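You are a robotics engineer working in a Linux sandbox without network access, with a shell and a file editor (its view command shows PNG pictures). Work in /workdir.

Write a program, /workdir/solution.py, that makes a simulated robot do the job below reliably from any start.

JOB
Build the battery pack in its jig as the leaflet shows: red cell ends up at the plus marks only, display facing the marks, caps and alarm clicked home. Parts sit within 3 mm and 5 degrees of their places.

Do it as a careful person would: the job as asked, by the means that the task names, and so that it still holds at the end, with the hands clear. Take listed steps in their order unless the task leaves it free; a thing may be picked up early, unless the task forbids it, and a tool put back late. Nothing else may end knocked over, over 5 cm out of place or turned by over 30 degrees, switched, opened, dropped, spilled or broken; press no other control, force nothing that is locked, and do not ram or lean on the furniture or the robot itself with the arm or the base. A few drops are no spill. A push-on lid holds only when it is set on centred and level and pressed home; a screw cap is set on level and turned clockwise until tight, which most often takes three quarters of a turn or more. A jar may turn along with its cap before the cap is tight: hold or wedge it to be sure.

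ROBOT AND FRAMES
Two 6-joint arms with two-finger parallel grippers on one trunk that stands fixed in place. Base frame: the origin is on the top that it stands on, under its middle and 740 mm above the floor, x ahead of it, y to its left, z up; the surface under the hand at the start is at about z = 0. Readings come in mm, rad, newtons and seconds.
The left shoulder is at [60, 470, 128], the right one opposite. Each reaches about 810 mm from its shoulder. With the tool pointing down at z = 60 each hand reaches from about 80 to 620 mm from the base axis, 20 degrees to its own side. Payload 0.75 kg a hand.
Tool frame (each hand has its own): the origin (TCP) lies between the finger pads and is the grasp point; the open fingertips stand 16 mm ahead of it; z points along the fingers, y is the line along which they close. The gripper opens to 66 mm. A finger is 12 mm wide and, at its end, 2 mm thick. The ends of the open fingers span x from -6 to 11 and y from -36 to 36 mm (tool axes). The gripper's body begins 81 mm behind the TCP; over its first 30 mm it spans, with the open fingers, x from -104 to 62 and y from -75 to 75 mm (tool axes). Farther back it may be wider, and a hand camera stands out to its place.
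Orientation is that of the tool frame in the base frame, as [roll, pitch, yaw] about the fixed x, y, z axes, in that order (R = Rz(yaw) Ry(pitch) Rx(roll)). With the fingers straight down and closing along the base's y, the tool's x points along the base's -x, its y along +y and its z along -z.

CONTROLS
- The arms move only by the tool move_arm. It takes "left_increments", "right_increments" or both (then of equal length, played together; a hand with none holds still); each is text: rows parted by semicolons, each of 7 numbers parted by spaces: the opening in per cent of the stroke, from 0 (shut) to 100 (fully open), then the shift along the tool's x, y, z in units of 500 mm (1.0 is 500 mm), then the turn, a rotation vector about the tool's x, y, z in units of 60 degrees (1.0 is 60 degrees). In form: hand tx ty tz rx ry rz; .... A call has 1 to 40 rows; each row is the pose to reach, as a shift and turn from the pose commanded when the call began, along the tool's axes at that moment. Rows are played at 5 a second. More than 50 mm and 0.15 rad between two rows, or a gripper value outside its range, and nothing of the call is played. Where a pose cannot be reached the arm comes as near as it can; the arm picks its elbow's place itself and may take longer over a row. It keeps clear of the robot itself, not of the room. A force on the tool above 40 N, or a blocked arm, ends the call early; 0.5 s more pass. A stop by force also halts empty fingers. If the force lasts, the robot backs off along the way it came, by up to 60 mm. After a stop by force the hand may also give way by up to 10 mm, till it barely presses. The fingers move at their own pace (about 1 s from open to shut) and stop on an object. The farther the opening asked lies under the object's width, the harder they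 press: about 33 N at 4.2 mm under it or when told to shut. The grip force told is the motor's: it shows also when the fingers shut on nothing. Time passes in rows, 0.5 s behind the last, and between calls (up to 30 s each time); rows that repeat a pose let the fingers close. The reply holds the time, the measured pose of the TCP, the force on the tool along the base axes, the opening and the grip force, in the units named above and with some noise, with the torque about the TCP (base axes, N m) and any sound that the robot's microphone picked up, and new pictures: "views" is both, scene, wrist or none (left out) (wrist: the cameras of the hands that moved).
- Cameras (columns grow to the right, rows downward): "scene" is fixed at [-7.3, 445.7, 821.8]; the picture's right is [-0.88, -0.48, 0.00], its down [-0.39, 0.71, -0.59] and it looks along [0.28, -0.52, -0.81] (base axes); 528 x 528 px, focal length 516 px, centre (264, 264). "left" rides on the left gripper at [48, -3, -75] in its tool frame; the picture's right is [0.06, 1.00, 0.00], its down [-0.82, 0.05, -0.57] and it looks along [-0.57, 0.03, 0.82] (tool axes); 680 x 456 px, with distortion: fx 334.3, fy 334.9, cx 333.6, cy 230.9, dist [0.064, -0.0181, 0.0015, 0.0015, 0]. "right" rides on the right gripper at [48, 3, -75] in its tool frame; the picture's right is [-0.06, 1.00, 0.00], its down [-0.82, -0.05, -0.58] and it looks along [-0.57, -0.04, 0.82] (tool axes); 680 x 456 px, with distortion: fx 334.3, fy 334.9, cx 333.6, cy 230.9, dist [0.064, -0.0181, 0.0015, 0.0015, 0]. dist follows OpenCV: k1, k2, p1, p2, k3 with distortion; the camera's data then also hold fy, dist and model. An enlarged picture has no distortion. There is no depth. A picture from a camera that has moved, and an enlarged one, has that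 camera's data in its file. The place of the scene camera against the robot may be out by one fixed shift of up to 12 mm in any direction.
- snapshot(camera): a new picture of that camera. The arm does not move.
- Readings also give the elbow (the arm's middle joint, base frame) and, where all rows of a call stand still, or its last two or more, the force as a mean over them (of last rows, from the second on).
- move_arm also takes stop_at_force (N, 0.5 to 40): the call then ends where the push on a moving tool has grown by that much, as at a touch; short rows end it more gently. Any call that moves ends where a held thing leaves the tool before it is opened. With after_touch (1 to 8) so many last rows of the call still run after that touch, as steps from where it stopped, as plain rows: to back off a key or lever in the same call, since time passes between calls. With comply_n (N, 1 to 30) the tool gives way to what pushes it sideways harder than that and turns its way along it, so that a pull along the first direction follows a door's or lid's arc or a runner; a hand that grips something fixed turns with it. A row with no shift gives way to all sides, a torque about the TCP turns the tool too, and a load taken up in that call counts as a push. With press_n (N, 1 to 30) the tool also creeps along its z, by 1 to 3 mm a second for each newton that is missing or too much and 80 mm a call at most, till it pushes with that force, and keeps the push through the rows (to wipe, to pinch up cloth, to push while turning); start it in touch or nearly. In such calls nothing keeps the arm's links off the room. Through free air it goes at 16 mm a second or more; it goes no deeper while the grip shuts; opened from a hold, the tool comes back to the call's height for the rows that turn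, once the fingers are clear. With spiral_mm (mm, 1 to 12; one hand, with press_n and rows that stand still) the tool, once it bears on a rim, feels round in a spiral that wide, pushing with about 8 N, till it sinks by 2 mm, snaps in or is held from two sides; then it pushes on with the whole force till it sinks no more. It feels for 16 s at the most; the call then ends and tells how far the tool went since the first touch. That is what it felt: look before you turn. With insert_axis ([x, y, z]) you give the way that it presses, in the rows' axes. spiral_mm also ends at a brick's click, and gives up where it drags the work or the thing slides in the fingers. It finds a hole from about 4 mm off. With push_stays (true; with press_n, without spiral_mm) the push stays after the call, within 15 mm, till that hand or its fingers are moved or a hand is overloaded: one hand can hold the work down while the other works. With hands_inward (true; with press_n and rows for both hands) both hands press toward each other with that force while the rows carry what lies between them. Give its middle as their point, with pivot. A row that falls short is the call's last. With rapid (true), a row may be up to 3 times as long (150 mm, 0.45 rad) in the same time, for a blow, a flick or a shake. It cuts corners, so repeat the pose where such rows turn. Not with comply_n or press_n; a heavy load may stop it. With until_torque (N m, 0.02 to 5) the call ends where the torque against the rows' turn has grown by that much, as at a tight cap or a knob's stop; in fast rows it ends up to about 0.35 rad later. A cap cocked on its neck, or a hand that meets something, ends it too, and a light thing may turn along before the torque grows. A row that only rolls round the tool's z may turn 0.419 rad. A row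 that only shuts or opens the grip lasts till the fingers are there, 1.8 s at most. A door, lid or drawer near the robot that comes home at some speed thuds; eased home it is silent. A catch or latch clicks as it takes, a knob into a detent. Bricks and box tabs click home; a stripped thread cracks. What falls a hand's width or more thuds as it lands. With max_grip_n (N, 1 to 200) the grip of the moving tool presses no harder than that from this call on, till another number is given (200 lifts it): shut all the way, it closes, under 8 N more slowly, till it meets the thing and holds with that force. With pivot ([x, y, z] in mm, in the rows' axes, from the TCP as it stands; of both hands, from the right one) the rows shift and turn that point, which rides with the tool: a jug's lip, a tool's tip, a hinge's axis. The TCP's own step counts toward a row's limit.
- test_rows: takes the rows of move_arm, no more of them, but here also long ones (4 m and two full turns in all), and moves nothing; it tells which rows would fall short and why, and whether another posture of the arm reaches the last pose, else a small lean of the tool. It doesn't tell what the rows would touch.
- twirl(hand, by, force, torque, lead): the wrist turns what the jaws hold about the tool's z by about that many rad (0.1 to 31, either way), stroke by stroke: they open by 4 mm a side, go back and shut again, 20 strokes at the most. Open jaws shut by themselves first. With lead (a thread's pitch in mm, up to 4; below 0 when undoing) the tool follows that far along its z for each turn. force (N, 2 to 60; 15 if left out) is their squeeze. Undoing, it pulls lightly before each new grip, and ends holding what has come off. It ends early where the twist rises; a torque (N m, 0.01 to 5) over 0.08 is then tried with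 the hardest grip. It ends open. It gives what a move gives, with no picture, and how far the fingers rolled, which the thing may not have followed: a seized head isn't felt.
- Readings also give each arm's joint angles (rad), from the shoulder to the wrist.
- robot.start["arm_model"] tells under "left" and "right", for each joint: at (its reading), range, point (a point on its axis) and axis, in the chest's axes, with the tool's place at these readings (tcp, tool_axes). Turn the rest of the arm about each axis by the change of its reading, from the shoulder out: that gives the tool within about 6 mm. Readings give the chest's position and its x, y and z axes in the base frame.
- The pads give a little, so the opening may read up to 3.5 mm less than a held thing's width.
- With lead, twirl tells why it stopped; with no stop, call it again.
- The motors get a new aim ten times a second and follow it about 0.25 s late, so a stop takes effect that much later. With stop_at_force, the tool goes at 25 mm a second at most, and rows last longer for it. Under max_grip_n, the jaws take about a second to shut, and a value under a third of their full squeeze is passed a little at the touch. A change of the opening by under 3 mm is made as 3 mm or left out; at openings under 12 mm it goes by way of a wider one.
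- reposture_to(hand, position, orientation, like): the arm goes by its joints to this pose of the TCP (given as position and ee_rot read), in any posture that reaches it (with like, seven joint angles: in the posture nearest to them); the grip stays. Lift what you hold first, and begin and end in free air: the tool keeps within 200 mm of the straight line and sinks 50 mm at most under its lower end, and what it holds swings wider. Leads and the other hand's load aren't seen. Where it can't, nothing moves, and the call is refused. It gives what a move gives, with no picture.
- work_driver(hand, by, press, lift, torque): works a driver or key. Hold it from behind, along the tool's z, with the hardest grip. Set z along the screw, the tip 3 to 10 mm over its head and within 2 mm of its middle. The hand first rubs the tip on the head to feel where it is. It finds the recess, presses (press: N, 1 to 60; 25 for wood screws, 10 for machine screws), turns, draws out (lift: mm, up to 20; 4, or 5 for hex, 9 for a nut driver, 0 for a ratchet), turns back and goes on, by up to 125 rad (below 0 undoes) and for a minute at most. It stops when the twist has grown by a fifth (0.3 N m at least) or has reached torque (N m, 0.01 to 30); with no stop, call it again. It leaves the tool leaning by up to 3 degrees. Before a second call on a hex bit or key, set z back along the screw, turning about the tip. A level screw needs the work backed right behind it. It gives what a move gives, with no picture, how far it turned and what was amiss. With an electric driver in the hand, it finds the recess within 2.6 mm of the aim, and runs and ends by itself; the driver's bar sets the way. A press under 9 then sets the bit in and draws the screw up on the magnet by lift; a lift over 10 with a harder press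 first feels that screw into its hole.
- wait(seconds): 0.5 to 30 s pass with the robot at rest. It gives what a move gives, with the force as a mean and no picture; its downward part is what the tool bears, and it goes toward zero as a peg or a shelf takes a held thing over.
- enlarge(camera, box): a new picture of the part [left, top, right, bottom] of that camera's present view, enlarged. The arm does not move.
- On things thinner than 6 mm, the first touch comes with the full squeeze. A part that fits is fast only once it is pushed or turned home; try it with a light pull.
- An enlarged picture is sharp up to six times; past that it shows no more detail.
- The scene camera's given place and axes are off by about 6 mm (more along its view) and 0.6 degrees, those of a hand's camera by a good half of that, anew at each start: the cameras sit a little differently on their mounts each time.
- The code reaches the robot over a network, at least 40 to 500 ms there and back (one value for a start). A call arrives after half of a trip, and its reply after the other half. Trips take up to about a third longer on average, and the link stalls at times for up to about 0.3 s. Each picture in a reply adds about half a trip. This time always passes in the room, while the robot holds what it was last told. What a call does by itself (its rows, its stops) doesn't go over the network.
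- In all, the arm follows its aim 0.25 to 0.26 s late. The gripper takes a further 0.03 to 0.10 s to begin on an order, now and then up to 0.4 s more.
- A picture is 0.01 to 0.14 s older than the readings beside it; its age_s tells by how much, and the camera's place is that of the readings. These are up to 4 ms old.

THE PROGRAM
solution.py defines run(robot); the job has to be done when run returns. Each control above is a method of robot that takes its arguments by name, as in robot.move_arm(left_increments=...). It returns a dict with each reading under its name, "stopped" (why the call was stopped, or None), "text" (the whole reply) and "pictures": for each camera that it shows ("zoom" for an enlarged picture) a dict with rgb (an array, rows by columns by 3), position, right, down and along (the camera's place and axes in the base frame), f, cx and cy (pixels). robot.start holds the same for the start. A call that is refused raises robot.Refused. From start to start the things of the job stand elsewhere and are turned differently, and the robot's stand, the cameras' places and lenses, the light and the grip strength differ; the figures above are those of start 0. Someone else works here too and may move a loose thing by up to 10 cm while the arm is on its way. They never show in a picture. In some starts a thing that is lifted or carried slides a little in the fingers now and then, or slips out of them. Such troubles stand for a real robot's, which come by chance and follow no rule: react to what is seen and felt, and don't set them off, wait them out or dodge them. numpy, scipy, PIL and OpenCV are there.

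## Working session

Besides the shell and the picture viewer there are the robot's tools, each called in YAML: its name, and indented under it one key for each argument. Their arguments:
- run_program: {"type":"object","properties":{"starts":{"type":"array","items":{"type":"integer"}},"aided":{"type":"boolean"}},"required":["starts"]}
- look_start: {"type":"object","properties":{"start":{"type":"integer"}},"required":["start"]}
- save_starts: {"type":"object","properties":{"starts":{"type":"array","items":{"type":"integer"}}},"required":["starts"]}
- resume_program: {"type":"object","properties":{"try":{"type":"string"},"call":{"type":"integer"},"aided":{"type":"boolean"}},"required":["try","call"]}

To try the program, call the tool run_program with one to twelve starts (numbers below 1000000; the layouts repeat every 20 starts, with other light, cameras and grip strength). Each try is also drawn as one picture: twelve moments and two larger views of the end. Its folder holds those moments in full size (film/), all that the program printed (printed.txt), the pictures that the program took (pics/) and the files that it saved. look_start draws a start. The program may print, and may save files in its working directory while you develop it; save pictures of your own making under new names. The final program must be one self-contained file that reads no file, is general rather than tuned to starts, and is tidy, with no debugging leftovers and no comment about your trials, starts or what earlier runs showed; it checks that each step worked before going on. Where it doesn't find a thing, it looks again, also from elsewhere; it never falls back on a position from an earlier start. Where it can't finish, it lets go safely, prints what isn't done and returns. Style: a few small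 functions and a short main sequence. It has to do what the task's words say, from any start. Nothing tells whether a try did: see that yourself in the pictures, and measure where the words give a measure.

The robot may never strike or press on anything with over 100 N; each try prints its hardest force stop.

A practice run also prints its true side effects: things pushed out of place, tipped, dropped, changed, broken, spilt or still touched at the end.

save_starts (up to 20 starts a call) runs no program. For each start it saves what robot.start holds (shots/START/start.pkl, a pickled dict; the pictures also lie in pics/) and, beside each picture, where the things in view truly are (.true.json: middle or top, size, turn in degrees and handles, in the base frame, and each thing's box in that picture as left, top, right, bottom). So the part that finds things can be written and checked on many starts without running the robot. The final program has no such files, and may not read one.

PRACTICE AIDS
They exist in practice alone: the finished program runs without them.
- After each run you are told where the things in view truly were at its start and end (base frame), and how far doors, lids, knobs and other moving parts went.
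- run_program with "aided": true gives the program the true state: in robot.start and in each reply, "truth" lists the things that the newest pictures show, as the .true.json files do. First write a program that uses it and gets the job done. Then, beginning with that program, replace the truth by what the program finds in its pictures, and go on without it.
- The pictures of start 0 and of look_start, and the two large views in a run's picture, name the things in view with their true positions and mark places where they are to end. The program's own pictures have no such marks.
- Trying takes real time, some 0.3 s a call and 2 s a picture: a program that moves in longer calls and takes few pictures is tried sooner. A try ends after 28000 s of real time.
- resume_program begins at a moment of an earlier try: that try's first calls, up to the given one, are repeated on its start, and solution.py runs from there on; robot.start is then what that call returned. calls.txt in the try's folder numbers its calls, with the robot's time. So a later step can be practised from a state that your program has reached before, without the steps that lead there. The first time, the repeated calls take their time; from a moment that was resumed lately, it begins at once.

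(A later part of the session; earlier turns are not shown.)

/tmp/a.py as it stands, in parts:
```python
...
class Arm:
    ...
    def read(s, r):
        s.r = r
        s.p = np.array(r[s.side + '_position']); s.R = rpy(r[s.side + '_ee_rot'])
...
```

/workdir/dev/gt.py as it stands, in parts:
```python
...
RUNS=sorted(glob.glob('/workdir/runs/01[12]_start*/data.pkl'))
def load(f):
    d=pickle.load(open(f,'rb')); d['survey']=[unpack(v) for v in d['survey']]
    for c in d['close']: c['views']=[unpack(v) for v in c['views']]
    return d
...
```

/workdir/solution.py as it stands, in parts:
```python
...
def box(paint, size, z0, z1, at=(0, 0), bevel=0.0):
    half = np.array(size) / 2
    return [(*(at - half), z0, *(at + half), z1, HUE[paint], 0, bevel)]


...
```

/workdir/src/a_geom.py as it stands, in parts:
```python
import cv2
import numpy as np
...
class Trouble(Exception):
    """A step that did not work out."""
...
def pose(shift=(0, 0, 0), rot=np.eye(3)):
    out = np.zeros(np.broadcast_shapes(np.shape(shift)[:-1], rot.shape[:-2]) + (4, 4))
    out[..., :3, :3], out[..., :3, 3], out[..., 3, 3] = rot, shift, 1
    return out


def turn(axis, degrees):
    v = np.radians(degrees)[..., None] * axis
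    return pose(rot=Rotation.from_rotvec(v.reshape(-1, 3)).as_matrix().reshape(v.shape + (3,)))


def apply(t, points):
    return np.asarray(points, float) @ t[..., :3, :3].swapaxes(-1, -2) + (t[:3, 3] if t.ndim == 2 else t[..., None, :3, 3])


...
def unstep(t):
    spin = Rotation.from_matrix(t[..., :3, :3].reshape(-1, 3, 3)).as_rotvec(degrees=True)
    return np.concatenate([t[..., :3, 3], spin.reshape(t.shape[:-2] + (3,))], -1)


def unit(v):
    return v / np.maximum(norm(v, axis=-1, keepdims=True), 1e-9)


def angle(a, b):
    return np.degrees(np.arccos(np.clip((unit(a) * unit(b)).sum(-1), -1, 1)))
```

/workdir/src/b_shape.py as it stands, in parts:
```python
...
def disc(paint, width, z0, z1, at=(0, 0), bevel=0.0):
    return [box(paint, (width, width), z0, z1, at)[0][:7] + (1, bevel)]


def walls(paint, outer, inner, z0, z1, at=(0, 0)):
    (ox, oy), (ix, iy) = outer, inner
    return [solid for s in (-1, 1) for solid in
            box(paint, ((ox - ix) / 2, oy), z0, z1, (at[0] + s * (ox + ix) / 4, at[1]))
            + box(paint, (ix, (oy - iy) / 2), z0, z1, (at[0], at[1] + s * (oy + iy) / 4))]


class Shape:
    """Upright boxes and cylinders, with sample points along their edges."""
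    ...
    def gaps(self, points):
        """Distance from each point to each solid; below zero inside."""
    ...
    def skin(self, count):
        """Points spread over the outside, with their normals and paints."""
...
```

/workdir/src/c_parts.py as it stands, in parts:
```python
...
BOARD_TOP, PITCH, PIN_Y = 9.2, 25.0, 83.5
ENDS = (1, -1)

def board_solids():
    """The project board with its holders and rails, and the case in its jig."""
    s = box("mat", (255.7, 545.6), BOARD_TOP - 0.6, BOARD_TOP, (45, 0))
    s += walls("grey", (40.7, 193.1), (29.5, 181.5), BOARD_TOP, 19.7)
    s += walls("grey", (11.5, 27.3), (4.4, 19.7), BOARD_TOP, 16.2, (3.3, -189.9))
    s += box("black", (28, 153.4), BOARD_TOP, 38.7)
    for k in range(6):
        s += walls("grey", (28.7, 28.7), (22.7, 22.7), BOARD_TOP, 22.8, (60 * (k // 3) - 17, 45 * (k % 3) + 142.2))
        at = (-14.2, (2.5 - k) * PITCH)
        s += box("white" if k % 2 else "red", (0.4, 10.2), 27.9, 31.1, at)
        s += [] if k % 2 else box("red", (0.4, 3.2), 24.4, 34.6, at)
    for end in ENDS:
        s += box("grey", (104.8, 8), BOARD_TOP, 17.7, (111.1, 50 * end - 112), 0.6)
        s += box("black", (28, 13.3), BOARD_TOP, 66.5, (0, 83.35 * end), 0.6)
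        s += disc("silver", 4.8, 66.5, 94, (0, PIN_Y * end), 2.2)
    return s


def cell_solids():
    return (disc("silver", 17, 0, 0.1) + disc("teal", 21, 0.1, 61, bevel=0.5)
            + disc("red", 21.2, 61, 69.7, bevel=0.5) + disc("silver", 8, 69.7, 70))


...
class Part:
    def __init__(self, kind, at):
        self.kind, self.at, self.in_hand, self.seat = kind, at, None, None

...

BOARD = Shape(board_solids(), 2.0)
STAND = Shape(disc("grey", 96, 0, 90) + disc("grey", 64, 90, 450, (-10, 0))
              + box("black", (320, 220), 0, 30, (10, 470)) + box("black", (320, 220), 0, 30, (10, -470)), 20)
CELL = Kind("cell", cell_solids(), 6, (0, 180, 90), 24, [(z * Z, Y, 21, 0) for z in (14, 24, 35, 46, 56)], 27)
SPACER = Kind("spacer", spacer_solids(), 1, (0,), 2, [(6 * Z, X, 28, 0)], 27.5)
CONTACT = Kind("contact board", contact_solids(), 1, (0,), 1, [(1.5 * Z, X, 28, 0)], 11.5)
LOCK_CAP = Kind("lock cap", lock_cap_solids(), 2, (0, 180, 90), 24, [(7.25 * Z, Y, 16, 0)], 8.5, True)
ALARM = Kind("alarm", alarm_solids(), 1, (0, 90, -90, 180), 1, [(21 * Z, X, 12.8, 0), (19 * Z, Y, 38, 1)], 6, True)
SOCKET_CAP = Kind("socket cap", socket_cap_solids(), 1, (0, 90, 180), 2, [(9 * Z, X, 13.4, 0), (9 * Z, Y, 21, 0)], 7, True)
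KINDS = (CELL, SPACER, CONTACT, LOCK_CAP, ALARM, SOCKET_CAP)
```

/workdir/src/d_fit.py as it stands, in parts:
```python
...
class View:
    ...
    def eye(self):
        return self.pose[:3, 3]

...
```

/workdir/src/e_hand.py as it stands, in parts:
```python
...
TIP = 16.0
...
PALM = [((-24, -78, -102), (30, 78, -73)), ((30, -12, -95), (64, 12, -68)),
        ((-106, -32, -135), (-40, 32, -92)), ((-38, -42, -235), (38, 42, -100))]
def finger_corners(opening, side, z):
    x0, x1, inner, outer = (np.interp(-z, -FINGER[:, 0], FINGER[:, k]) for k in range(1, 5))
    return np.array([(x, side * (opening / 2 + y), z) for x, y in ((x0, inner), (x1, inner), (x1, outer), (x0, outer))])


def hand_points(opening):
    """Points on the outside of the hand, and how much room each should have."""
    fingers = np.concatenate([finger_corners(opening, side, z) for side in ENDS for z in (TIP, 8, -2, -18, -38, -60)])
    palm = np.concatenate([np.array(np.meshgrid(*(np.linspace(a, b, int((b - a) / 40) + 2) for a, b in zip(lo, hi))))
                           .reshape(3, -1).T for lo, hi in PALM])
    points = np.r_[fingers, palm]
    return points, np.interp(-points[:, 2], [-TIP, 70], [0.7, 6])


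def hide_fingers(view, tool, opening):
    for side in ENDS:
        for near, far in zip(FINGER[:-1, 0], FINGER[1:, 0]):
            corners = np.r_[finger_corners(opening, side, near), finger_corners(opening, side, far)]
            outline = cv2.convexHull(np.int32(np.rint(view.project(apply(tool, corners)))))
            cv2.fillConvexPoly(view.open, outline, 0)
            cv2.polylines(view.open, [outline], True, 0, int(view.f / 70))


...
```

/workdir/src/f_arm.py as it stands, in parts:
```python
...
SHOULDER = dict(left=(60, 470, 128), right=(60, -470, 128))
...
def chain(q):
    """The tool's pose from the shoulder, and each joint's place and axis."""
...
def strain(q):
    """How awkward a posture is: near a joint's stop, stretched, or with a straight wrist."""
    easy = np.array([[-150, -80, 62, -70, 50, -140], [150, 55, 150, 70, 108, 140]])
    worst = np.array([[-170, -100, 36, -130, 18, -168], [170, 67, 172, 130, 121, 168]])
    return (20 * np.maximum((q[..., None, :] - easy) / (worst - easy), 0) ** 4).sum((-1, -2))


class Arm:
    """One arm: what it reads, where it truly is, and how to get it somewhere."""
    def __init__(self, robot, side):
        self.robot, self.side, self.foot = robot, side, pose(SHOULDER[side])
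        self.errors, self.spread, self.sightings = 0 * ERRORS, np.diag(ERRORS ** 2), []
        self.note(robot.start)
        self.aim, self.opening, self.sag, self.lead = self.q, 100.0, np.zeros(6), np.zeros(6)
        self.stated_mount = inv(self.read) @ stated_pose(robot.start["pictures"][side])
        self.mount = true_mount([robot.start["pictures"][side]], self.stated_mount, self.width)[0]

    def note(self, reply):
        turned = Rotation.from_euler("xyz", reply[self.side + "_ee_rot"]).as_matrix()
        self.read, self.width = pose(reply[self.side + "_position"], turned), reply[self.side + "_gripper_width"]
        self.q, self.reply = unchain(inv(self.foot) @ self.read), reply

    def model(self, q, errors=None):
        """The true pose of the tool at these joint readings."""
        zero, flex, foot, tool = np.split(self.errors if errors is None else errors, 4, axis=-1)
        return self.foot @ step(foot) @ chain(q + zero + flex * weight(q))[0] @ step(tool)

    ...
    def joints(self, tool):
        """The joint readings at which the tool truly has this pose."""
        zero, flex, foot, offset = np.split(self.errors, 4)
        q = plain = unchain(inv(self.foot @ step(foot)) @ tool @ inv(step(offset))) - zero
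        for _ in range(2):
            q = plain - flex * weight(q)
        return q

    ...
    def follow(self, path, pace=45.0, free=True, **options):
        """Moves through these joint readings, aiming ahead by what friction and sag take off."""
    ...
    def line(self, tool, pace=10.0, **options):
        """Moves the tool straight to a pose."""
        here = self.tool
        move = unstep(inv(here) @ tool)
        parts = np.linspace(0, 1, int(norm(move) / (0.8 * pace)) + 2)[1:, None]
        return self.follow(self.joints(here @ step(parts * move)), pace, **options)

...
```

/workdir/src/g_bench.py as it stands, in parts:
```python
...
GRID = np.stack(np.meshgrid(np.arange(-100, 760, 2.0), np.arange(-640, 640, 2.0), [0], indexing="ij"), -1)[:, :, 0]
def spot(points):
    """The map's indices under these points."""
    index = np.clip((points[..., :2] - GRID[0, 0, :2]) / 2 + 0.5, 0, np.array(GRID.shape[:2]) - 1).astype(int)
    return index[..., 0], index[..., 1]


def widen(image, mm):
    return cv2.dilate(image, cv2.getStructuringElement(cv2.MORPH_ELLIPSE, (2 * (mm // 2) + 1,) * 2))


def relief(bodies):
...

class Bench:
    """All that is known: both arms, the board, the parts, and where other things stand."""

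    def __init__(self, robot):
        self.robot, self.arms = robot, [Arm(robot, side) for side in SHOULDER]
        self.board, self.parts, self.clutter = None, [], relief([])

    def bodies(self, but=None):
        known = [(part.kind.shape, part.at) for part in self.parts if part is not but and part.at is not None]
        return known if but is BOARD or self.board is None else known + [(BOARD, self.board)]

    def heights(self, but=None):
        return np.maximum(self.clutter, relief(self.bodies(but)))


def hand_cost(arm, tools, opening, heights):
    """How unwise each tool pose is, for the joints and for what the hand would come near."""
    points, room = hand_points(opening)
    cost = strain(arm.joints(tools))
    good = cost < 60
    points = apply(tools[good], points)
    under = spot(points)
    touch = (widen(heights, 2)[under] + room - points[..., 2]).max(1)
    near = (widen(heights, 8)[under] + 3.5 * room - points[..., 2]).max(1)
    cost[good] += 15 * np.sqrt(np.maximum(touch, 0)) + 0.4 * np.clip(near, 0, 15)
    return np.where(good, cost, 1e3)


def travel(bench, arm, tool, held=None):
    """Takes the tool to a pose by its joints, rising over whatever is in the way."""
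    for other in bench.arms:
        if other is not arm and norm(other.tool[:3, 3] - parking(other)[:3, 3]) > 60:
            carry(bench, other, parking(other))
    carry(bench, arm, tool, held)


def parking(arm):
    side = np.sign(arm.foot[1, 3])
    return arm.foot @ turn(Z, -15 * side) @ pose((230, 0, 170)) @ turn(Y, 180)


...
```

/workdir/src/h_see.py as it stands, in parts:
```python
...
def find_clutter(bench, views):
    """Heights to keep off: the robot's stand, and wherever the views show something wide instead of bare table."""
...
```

View /workdir/pics/t.png

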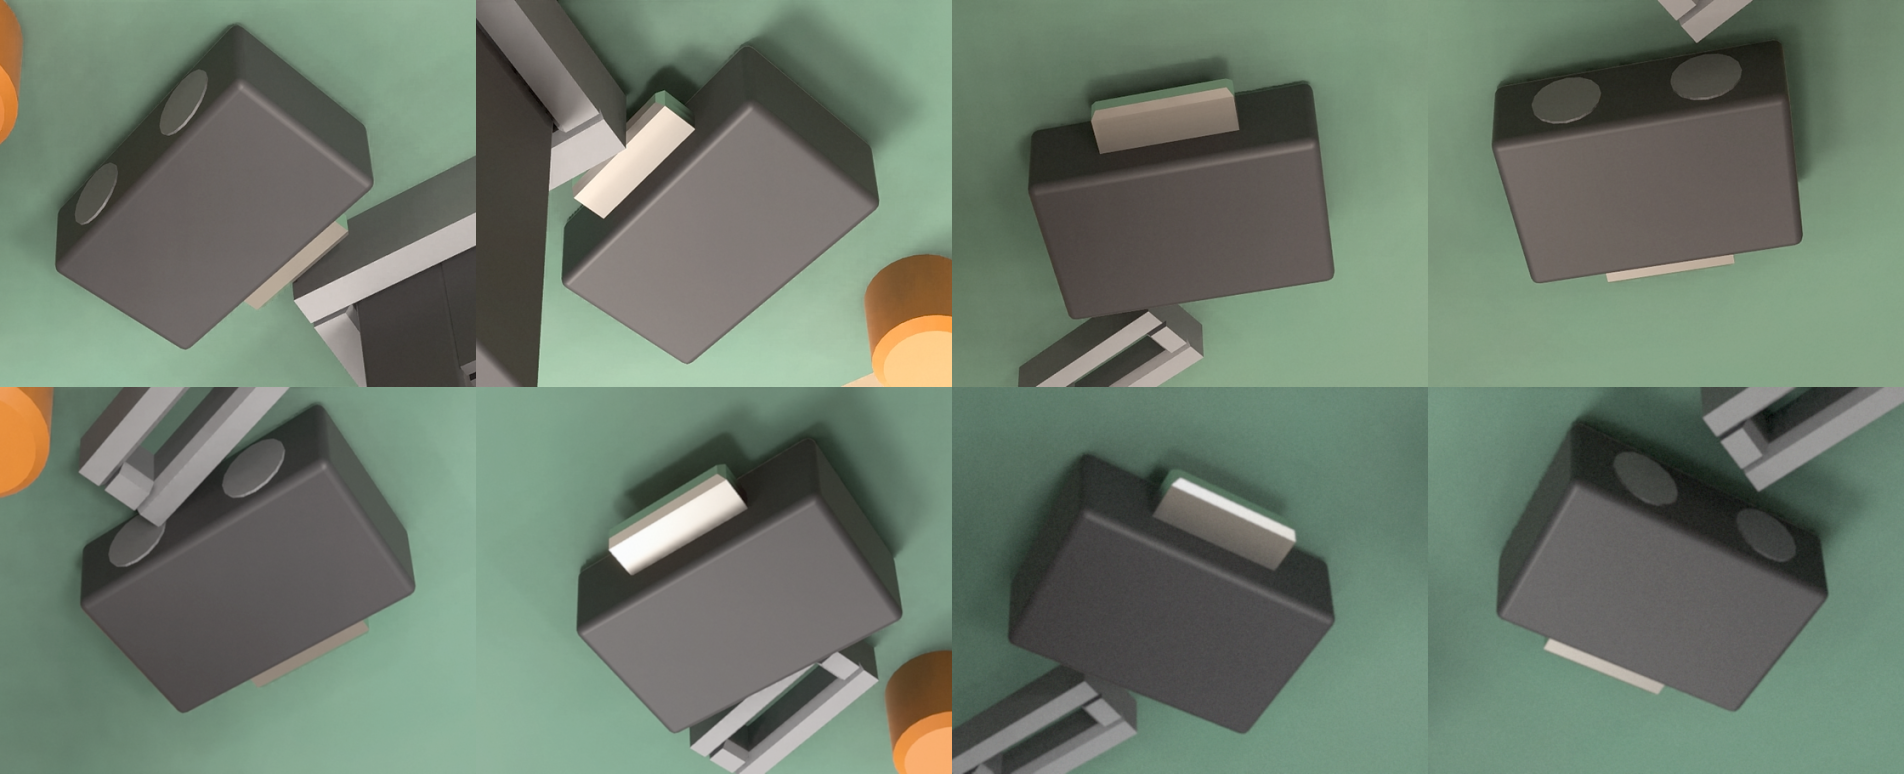

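```bash
cd /workdir
python - <<'E'
s=open('/workdir/src/c_parts.py').read()
a=s.index('def board_solids'); b=s.index('def cell_solids')
s=s[:a]+'''def case_solids():
    s = walls("black", (28, 153.4), (22.6, 147.6), BOARD_TOP, 38.7) + box("black", (22.6, 147.6), BOARD_TOP, 12)
    for k in range(6):
        at = (-14.2, (2.5 - k) * PITCH)
        s += box("black", (22.6, 2.4), 12, 38.7, (0, at[1] + PITCH / 2)) if k else []
        s += box("white" if k % 2 else "red", (0.4, 10.2), 27.9, 31.1, at)
        s += [] if k % 2 else box("red", (0.4, 3.2), 24.4, 34.6, at)
    for end in ENDS:
        s += box("black", (28, 13.3), BOARD_TOP, 66.5, (0, 83.35 * end), 0.6)
        s += disc("silver", 4.8, 66.5, 94, (0, PIN_Y * end), 2.2)
    return s


def board_solids():
    """The project board with its jig, holders and rails."""
    s = box("mat", (255.7, 545.6), BOARD_TOP - 0.6, BOARD_TOP, (45, 0))
    s += walls("grey", (40.7, 193.1), (29.5, 181.5), BOARD_TOP, 19.7)
    s += walls("grey", (11.5, 27.3), (4.4, 19.7), BOARD_TOP, 16.2, (3.3, -189.9))
    for k in range(6):
        s += walls("grey", (28.7, 28.7), (22.7, 22.7), BOARD_TOP, 22.8, (60 * (k // 3) - 17, 45 * (k % 3) + 142.2))
    for end in ENDS:
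        s += box("grey", (104.8, 8), BOARD_TOP, 17.7, (111.1, 50 * end - 112), 0.6)
    return s


'''+s[b:]
s=s.replace('BOARD = Shape(board_solids(), 2.0)','CASE = Shape(case_solids())\nBOARD = Shape(board_solids() + case_solids(), 2.0)')
s=s.replace('''[(1.5 * Z, X, 28, 0)], 11.5)''','''[(1.5 * Z, X, 28, 0)], 11.5)''')
s=s.replace("self.kind, self.at, self.in_hand, self.seat = kind, at, None, None","self.kind, self.at, self.seat = kind, at, None")
s+='''
# The leaflet's steps: the kind of part, its seat, and the kind of part that it is aimed by (None for the case).
STEPS = [(CELL, pose((0, (2.5 - k) * PITCH, 82 if k % 2 else 12)) @ turn(Y, 180 * (k % 2)), None) for k in range(6)]
STEPS += [(SPACER, pose(66.5 * Z), None), (CONTACT, pose(82.5 * Z), SPACER)]
STEPS += [(LOCK_CAP, pose((0, PIN_Y * end, 85.5)), CONTACT) for end in ENDS]
STEPS += [(ALARM, pose((0, -32, 86.5)), CONTACT), (SOCKET_CAP, pose((0, 40, 92.3)), CONTACT)]
'''
open('/workdir/src/c_parts.py','w').write(s)

s=open('/workdir/src/e_hand.py').read()
a=s.index('def hand_points'); b=s.index('def hide_fingers')
s=s[:a]+'''def hand_points(opening):
    """Points on the outside of the hand, and for each its grade: fingertip, finger or palm."""
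    sections = [finger_corners(opening, side, z) for side in ENDS for z in (TIP, 10, 2, -8, -18, -28, -38, -50, -62)]
    points = [np.r_[corners, (corners[::2] + corners[1::2]) / 2] for corners in sections]
    for lo, hi in PALM:
        grid = np.array(np.meshgrid(*(np.linspace(a, b, int((b - a) / 28) + 2) for a, b in zip(lo, hi)))).reshape(3, -1).T
        points.append(grid[((grid == lo) | (grid == hi)).any(1)])
    points = np.concatenate(points)
    return points, np.digitize(-points[:, 2], [0, 65])


'''+s[b:]
open('/workdir/src/e_hand.py','w').write(s)

s=open('/workdir/src/g_bench.py').read()
a=s.index('class Bench')
s=s[:a]+'''class Bench:
    """All that is known: both arms, the board, the parts, and where other things stand."""

    def __init__(self, robot):
        self.robot, self.arms = robot, [Arm(robot, side) for side in SHOULDER]
        self.board, self.parts, self.clutter = None, [], relief([(STAND, np.eye(4))])

    def bodies(self, *but):
        held = [arm.held for arm in self.arms]
        known = [(part.kind.shape, part.at) for part in self.parts if part not in [*but, *held]]
        return known if BOARD in but else known + [(BOARD, self.board)]

    def heights(self, *but):
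        return np.maximum(self.clutter, relief(self.bodies(*but)))


def clearances(heights):
    """The heights as fingertips, fingers, palm and forearm have to keep them."""
    return np.array([widen(heights, side) + above for side, above in ((2, 0.7), (6, 4), (18, 8), (40, 25))])


def hand_cost(arm, tools, opening, clear):
    """How unwise each tool pose is, for the joints and for what the arm would come near."""
    points, grade = hand_points(opening)
    q = arm.joints(tools)
    cost = strain(q)
    good = cost < 60
    points = apply(tools[good], points)
    under = spot(points)
    touch, near = ((clear[(grade + k, *under)] - points[..., 2]).max(1) for k in (0, 1))
    elbow, wrist = (chain(q[good])[1][:, 2:4] + arm.foot[:3, 3]).swapaxes(0, 1)
    forearm = np.linspace(elbow, wrist, 8, axis=1)
    touch = np.maximum(touch, (clear[3][spot(forearm)] + 20 - forearm[..., 2]).max(1))
    cost[good] += 15 * np.sqrt(np.maximum(touch, 0)) + 0.25 * np.clip(near, 0, 16)
    return np.where(good, cost, 1e3)


def travel(bench, arm, tool):
    """Parks the other arm and takes this one's tool to a pose."""
    for other in bench.arms:
        if other is not arm and norm(other.tool[:3, 3] - parking(other)[:3, 3]) > 60:
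            carry(bench, other, parking(other))
    carry(bench, arm, tool)


def parking(arm):
    side = np.sign(arm.foot[1, 3])
    return arm.foot @ turn(Z, -15 * side) @ pose((230, 0, 110)) @ turn(Y, 180)


def carry(bench, arm, tool):
    """Takes the tool to a pose by its joints, rising over whatever is in the way."""
    ends = np.array([arm.q, arm.joints(tool)])
    tools = arm.model(np.linspace(*ends, int(np.ptp(ends, axis=0).max() / 2.5) + 2))
    points = hand_points(arm.width)[0]
    if arm.held:
        points = np.r_[points, apply(arm.in_hand, arm.held.kind.skin[0])]
    points = apply(tools, points)
    rise = (np.maximum(widen(bench.heights(), 24), 65)[spot(points)] + 18 - points[..., 2]).max(1)
    rise = maximum_filter1d(np.clip(rise, 0, 150), 5)
    tools = pose(np.maximum(rise, gaussian_filter1d(rise, 2))[:, None] * Z) @ tools
    path = arm.joints(tools)
    path[:, 2] = np.maximum(path[:, 2], 28)
    moved = (rise[0] < 3 or arm.line(arm.model(path[0]), 15)) and arm.follow([*path[2:-1:2], path[-1]])
    if not (moved and (rise[-1] < 3 or arm.line(tool, 15))):
        raise Trouble("the arm was stopped on its way")


def vantage(bench, arm, point, distance, wish):
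    """A tool pose near the wished turn from which the camera has a clear view of the point, and its cost."""
    yaw, lean, tip = np.meshgrid(np.arange(-180, 180, 15), np.arange(-45, 46, 15), np.arange(-30, 31, 15))
    turns = (wish @ turn(Z, yaw) @ turn(Y, lean) @ turn(X, tip)).reshape(-1, 4, 4)
    turns = turns[angle(turns[:, :3, 2], -Z) < 50]
    tools = pose(point) @ turns @ pose(-arm.mount[:3, 3] - distance * apply(turn(Y, -18), Z))
    heights = bench.heights()
    sight = point + np.linspace(22, distance, 60)[:, None] * unit((tools @ arm.mount)[:, None, :3, 3] - point)
    cost = hand_cost(arm, tools, 66, clearances(np.maximum(heights, 45) + 15))
    cost += 20 * (widen(heights, 6)[spot(sight)] > sight[..., 2]).any(1)
    cost += (norm(unstep(inv(wish) @ turns)[:, 3:], axis=1) / 25) ** 2
    return tools[cost.argmin()], cost.min()
'''
open('/workdir/src/g_bench.py','w').write(s)
s=open('/workdir/src/f_arm.py').read()
s=s.replace('''        self.note(robot.start)
''','''        self.held, self.in_hand = None, None
        self.note(robot.start)
''')
open('/workdir/src/f_arm.py','w').write(s)
E
cat > src/j_plan.py <<'E'


# ---------------------------------------------------------------- planning grasps

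ROOM = 12  # how much wider than a part the fingers open for it


@lru_cache
def grasps(kind):
    """Every way to hold a kind of part: the tool's pose on the part, the width pinched, and a cost."""
    found = []
    for point, axis, width, cost in kind.pinches:
        points, grade = hand_points(width + 4)
        for side, lean, (depth, shallow) in product(ENDS, range(-180, 180, 10), ((1.5, 2), (4, 0.5), (7, 0))):
            square = pose(point, np.c_[np.cross(side * axis, -Z), side * axis, -Z])
            tool = square @ turn(Y, lean) @ pose((depth - TIP) * Z)
            if apply(inv(tool), kind.shape.corners)[:, 2].min() > -40:
                if (kind.shape.gaps(apply(tool, points[grade == 0])) > 0.5).all():
                    found.append((tool, width, cost + shallow))
    return [np.array(column) for column in zip(*found)]


def holds(bench, kind, at, clear, upright=1.0):
    """For each arm and grasp, the cost of holding a part at this pose, and the best twin of that pose."""
    on_part, widths, own = grasps(kind)
    tools = at @ kind.twins[:, None] @ on_part
    tilt, slope = angle(tools[..., :3, 2], -Z), np.abs(tools[..., 2, 1])
    costs = np.full((2, *tilt.shape), 1e3)
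    for (k, arm), width in product(enumerate(bench.arms), set(widths)):
        some = (tilt < 75) & (slope < slope.min() + 0.2) & (widths == width)
        if some.any():
            costs[k, some] = (hand_cost(arm, tools[some], width + ROOM, clear)
                              + 0.3 * strain(arm.joints(pose(40 * Z) @ tools[some])))
    costs += own / 2 + upright * (tilt / 30) ** 2 + 30 * slope ** 2
    return costs.min(1), at @ kind.twins[costs.argmin(1)]


def resting_places(kind, heights):
    """Poses in which a part could be put down for a new grasp, at the roomiest level spots."""
    level = np.uint8((widen(heights, 4) + widen(-heights, 4) < 0.5) & (heights < BOARD_TOP + 1))
    low = np.uint8(heights < 25)
    room, air = (2 * cv2.distanceTransform(mask, cv2.DIST_L2, 3) for mask in (level, low))
    size = norm(kind.shape.bounds[1] - kind.shape.bounds[0]) / 2
    worth = (np.minimum(room, size + 30) + air / 3) * (room > size + 6) * (np.abs(GRID - (260, 0, 0)) < (150, 290, 1)).all(2)
    for _ in range(4):
        best = np.unravel_index(worth.argmax(), worth.shape)
        if worth[best]:
            for rest in kind.rests:
                spins = abs(rest[2, 2]) > 0.5 and len(kind.twins) > 2
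                for yaw in range(0, 1 if spins else 360, 45):
                    yield pose(GRID[best] + heights[best] * Z) @ turn(Z, yaw) @ rest
        worth[norm(GRID - GRID[best], axis=2) < 130] = 0


class Move:
    """One pick and place: the arm, its grasp, the part's pose before and after, and whether that is its seat."""

    def __init__(self, bench, part, start, end, cost, final):
        arm, grasp = np.unravel_index((start[0] + end[0]).argmin(), start[0].shape)
        self.arm, self.part, self.cost, self.final = bench.arms[arm], part, cost, final
        self.on_part, self.width, _ = (column[grasp] for column in grasps(part.kind))
        self.start, self.goal = start[1][arm, grasp], end[1][arm, grasp]


def plan(bench, part, goal, regrasp=None):
    """The first move of the cheapest way to the goal; regrasp is the price of putting the part down between."""
    kind, heights = part.kind, bench.heights(part)
    clear = clearances(heights)
    start, end = holds(bench, kind, part.at, clear), holds(bench, kind, goal, clear, 1.5)
    move = Move(bench, part, start, end, (start[0] + end[0]).min(), True)
    if regrasp is None or move.cost < regrasp + 8:
        return move
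    stops = [holds(bench, kind, at, clear) for at in resting_places(kind, heights)]
    if stops:
        table = np.array([stop[0].ravel() for stop in stops])
        onward = (table + end[0].ravel()).min(1)
        onward = np.minimum(onward, [((table + row).min(1) + regrasp + onward).min() for row in table])
        costs = (table + start[0].ravel()).min(1) + regrasp + onward
        if costs.min() < move.cost:
            return Move(bench, part, start, stops[costs.argmin()], costs.min(), False)
    return move
E
sed -i 's/^import cv2$/from functools import lru_cache\nfrom itertools import product\n\nimport cv2/' src/a_geom.py
cat > dev/pl.py <<'E'
__name__='x'
exec(open('/workdir/dev/gt.py').read())
G=pickle.load(open('dev/gt.pkl','rb')); KK={k.name:k for k in KINDS}
class A(Arm):
    def __init__(s,side,err,mount): s.side,s.foot,s.errors,s.mount,s.held=side,pose(SHOULDER[side]),err,mount,None
class B(Bench):
    def __init__(s,d): s.board,s.parts,s.clutter=d['board'],[],relief([]); s.arms=[A(*a) for a in zip(SHOULDER,d['errors'],d['mounts'])]
def desc(m):
    a,b=m.start@m.on_part,m.goal@m.on_part; cl=clearances(bench.heights(m.part))
    return '%-13s %s %-5s cost %5.1f w%2d tip %s pick tilt %2.0f (%.1f s%.1f) place tilt %2.0f (%.1f s%.1f) %s'%(m.part.kind.name,np.rint(m.part.middle).astype(int),m.arm.side,m.cost,m.width,apply(m.on_part,TIP*Z).round(1),angle(a[:3,2],-Z),hand_cost(m.arm,a[None],m.width+ROOM,cl)[0],strain(m.arm.joints(a)),angle(b[:3,2],-Z),hand_cost(m.arm,b[None],m.width+ROOM,cl)[0],strain(m.arm.joints(b)),'' if m.final else 'PUT %s t%.0f'%(np.rint(m.goal[:3,3]),angle(m.goal[:3,2],Z)))
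for f in [RUNS[int(a)] for a in sys.argv[1:]]:
    d=load(f); bench=B(d); bench.clutter=find_clutter(bench,d['survey']); print(f)
    bench.parts=[Part(KK[g[0]],g[1]) for g in G[f]]
    for kind,seat,ref in STEPS:
        goal=bench.board@seat; t0=time.time()
        part=min((plan(bench,p,goal) for p in bench.parts if p.kind is kind and p.seat is None),key=lambda m:m.cost).part
        for i in range(4):
            m=plan(bench,part,goal,8); print(desc(m),'%.1fs'%(time.time()-t0)); part.at=m.goal
            if m.final: part.seat=seat; break
E
export OMP_NUM_THREADS=1 OPENBLAS_NUM_THREADS=1; (python dev/pl.py 1 2 > /tmp/a.txt 2>&1 &  python dev/pl.py 0 9 > /tmp/b.txt 2>&1; wait); cat /tmp/a.txt /tmp/b.txt
```

```text
/workdir/runs/011_start4/data.pkl
cell          [443 155  43] left  cost   0.0 w21 tip [ 0.  0. 39.] pick tilt  1 (0.0 s0.0) place tilt  0 (0.0 s0.0)  6.2s
cell          [341 210  46] left  cost   0.9 w21 tip [ 0.7  0.  17.9] pick tilt  5 (0.0 s0.0) place tilt 10 (0.0 s0.0)  5.1s
cell          [420  70  43] left  cost   1.1 w21 tip [ 0.  0. 52.] pick tilt  1 (0.0 s0.0) place tilt  0 (0.5 s0.0)  4.3s
cell          [280 122  43] left  cost   1.7 w21 tip [-0.7  0.  17.9] pick tilt  9 (0.0 s0.0) place tilt 10 (0.9 s0.0)  3.3s
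cell          [318 289  11] left  cost  28.2 w21 tip [ 6.9  0.  15.2] pick tilt  7 (4.0 s0.0) place tilt 10 (0.5 s0.2) PUT [ 87. 217.  11.] t90 6.1s
cell          [112 192  11] right cost  15.6 w21 tip [-5.4  0.  51.5] pick tilt 40 (5.0 s1.0) place tilt 50 (4.0 s0.0)  6.7s
cell          [280 166  40] left  cost   3.4 w21 tip [-1.4  0.  17.8] pick tilt 19 (0.0 s0.0) place tilt 20 (1.7 s0.0)  1.8s
spacer        [ 148 -139    9] right cost   0.7 w28 tip [0. 0. 2.] pick tilt  0 (0.2 s0.0) place tilt  0 (0.0 s0.0)  0.3s
contact board [406 -58  22] right cost   4.6 w28 tip [ 0.   0.  -2.5] pick tilt  5 (4.0 s0.0) place tilt  0 (0.0 s0.0)  0.3s
lock cap      [ 264 -146   16] right cost   3.9 w16 tip [1.4 0.  3.5] pick tilt 20 (1.7 s0.2) place tilt 20 (0.6 s0.0)  1.0s
lock cap      [257 -77  16] right cost   4.4 w16 tip [2.  0.  3.8] pick tilt 30 (0.7 s0.0) place tilt 30 (0.7 s0.0)  0.6s
alarm         [ 297 -211   25] right cost   0.0 w12 tip [ 0.  0. 14.] pick tilt  0 (0.0 s0.0) place tilt  0 (0.0 s0.0)  0.4s
socket cap    [ 148 -293    7] right cost   7.6 w21 tip [3.1 0.  6.4] pick tilt 39 (0.9 s0.1) place tilt 50 (0.4 s0.0)  0.4s
/workdir/runs/012_start10/data.pkl
cell          [327 128  43] left  cost   0.0 w21 tip [ 0.  0. 49.] pick tilt  0 (0.0 s0.0) place tilt  0 (0.0 s0.0)  6.0s
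cell          [325 217  45] left  cost   0.8 w21 tip [-0.7  0.  17.9] pick tilt  7 (0.0 s0.0) place tilt 10 (0.0 s0.0)  4.8s
cell          [206 227  43] left  cost   1.0 w21 tip [ 0.  0. 52.] pick tilt  0 (0.0 s0.0) place tilt  0 (0.5 s0.0)  4.1s
cell          [266 173  43] left  cost   1.7 w21 tip [-0.7  0.  17.9] pick tilt  9 (0.0 s0.0) place tilt 10 (0.9 s0.0)  3.3s
cell          [325 173  43] left  cost   2.4 w21 tip [ 0.7  0.  52.1] pick tilt  9 (0.0 s0.0) place tilt 10 (1.1 s0.1)  2.5s
cell          [266 127  44] right cost   2.4 w21 tip [-2.4  0.  20.6] pick tilt 21 (0.3 s0.3) place tilt 20 (0.2 s0.0)  1.6s
spacer        [400 141  18] left  cost   5.4 w28 tip [0. 0. 2.] pick tilt  0 (3.5 s0.0) place tilt  0 (0.4 s0.4)  0.3s
contact board [350 -60  27] left  cost  27.9 w28 tip [ 0.  -0.5  0.1] pick tilt 25 (24.2 s0.0) place tilt 20 (0.2 s0.2)  0.3s
lock cap      [ 215 -131   18] right cost   2.6 w16 tip [-1.4  0.   3.5] pick tilt 20 (0.3 s0.0) place tilt 20 (0.6 s0.0)  0.8s
lock cap      [174 -51   8] right cost  30.9 w16 tip [ 2.6  0.  10.3] pick tilt 40 (4.0 s0.0) place tilt 50 (5.0 s1.0) PUT [ 105. -214.    8.] t90 1.6s
lock cap      [ 112 -214    8] right cost   8.8 w16 tip [-3.1  0.   4.7] pick tilt 40 (1.5 s0.0) place tilt 50 (0.8 s0.0)  1.8s
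alarm         [ 250 -114   17] right cost  16.0 w38 tip [-1.   0.  17.9] pick tilt 48 (5.6 s0.0) place tilt 40 (0.2 s0.2)  0.3s
socket cap    [ 150 -169    8] right cost   8.0 w21 tip [-3.1  0.   6.4] pick tilt 39 (1.2 s0.0) place tilt 50 (0.4 s0.0)  0.3s
/workdir/runs/011_start2/data.pkl
cell          [394 163  43] left  cost   0.0 w21 tip [ 0.  0. 39.] pick tilt  0 (0.0 s0.0) place tilt  0 (0.0 s0.0)  6.4s
cell          [274 124  44] left  cost   0.9 w21 tip [ 0.  0. 18.] pick tilt  0 (0.0 s0.0) place tilt  0 (0.4 s0.0)  5.5s
cell          [216 227  44] left  cost   1.1 w21 tip [ 0.  0. 52.] pick tilt  1 (0.0 s0.0) place tilt  0 (0.5 s0.0)  4.4s
cell          [333 215  46] left  cost   1.6 w21 tip [-0.7  0.  17.9] pick tilt  5 (0.0 s0.0) place tilt 10 (0.9 s0.0)  3.6s
cell          [385 113  43] left  cost   3.2 w21 tip [ 1.4  0.  52.2] pick tilt 19 (0.0 s0.0) place tilt 20 (1.6 s0.0)  2.6s
cell          [273 170  43] left  cost   3.4 w21 tip [-1.4  0.  17.8] pick tilt 19 (0.0 s0.0) place tilt 20 (1.7 s0.0)  1.8s
spacer        [ 372 -127   27] right cost   2.3 w28 tip [ 0.  -0.7  2.1] pick tilt 10 (1.5 s0.0) place tilt 10 (0.0 s0.0)  0.3s
contact board [187 -65  13] right cost  26.0 w28 tip [0. 0. 0.] pick tilt 16 (18.5 s0.0) place tilt  0 (2.3 s2.3)  0.4s
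lock cap      [ 288 -166   16] right cost   2.7 w16 tip [0.7 0.  3.3] pick tilt 10 (1.1 s0.1) place tilt 10 (0.5 s0.0)  0.8s
lock cap      [ 190 -206    9] right cost   7.4 w16 tip [-3.1  0.   4.7] pick tilt 38 (0.4 s0.0) place tilt 50 (0.8 s0.0)  0.6s
alarm         [ 321 -183   16] right cost  12.5 w38 tip [-1.   0.  17.9] pick tilt 49 (4.0 s0.0) place tilt 40 (0.0 s0.0)  0.4s
socket cap    [ 113 -200    7] right cost  17.4 w21 tip [4. 0. 9.] pick tilt  1 (0.2 s0.0) place tilt  0 (0.3 s0.0) PUT [ 136. -182.    7.] t90 2.3s
socket cap    [ 128 -182    7] right cost   8.4 w21 tip [-1.1  0.   8. ] pick tilt 40 (0.4 s0.0) place tilt 50 (0.0 s0.0)  2.6s
/workdir/runs/012_start54/data.pkl
cell          [360 104  43] left  cost   0.0 w21 tip [ 0.  0. 39.] pick tilt  0 (0.0 s0.0) place tilt  0 (0.0 s0.0)  6.0s
cell          [335 203  46] left  cost   0.9 w21 tip [ 0.7  0.  17.9] pick tilt  5 (0.0 s0.0) place tilt 10 (0.0 s0.0)  5.1s
cell          [335 158  43] left  cost   1.1 w21 tip [ 0.  0. 52.] pick tilt  0 (0.0 s0.0) place tilt  0 (0.5 s0.0)  4.3s
cell          [275 113  44] left  cost   1.7 w21 tip [-0.7  0.  17.9] pick tilt  9 (0.0 s0.0) place tilt 10 (0.9 s0.0)  3.4s
cell          [172 151  35] left  cost   2.8 w21 tip [-0.7  0.  52.1] pick tilt 10 (0.0 s0.0) place tilt 10 (1.3 s0.3)  2.5s
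cell          [275 158  44] left  cost   3.3 w21 tip [-1.4  0.  17.8] pick tilt 19 (0.0 s0.0) place tilt 20 (1.6 s0.0)  1.6s
spacer        [191 -38  15] right cost   2.0 w28 tip [0.  0.7 2.1] pick tilt 12 (0.3 s0.0) place tilt 10 (0.0 s0.0)  0.3s
contact board [ 431 -141   26] right cost   3.2 w28 tip [ 0.   0.  -2.5] pick tilt  0 (2.7 s0.0) place tilt  0 (0.0 s0.0)  0.3s
lock cap      [109 -69   8] right cost   2.6 w16 tip [1.4 0.  3.5] pick tilt 20 (0.4 s0.0) place tilt 20 (0.6 s0.0)  0.9s
lock cap      [  19 -103    8] right cost   6.3 w16 tip [-0.3  0.   5.8] pick tilt 10 (4.1 s0.1) place tilt 10 (0.0 s0.0)  0.6s
alarm         [ 292 -219   26] right cost   0.0 w12 tip [ 0.  0. 14.] pick tilt  1 (0.0 s0.0) place tilt  0 (0.0 s0.0)  0.3s
socket cap    [ 200 -260    9] right cost  52.3 w21 tip [-1.1  0.   8. ] pick tilt 37 (44.3 s0.0) place tilt 50 (0.0 s0.0)  2.1s
```

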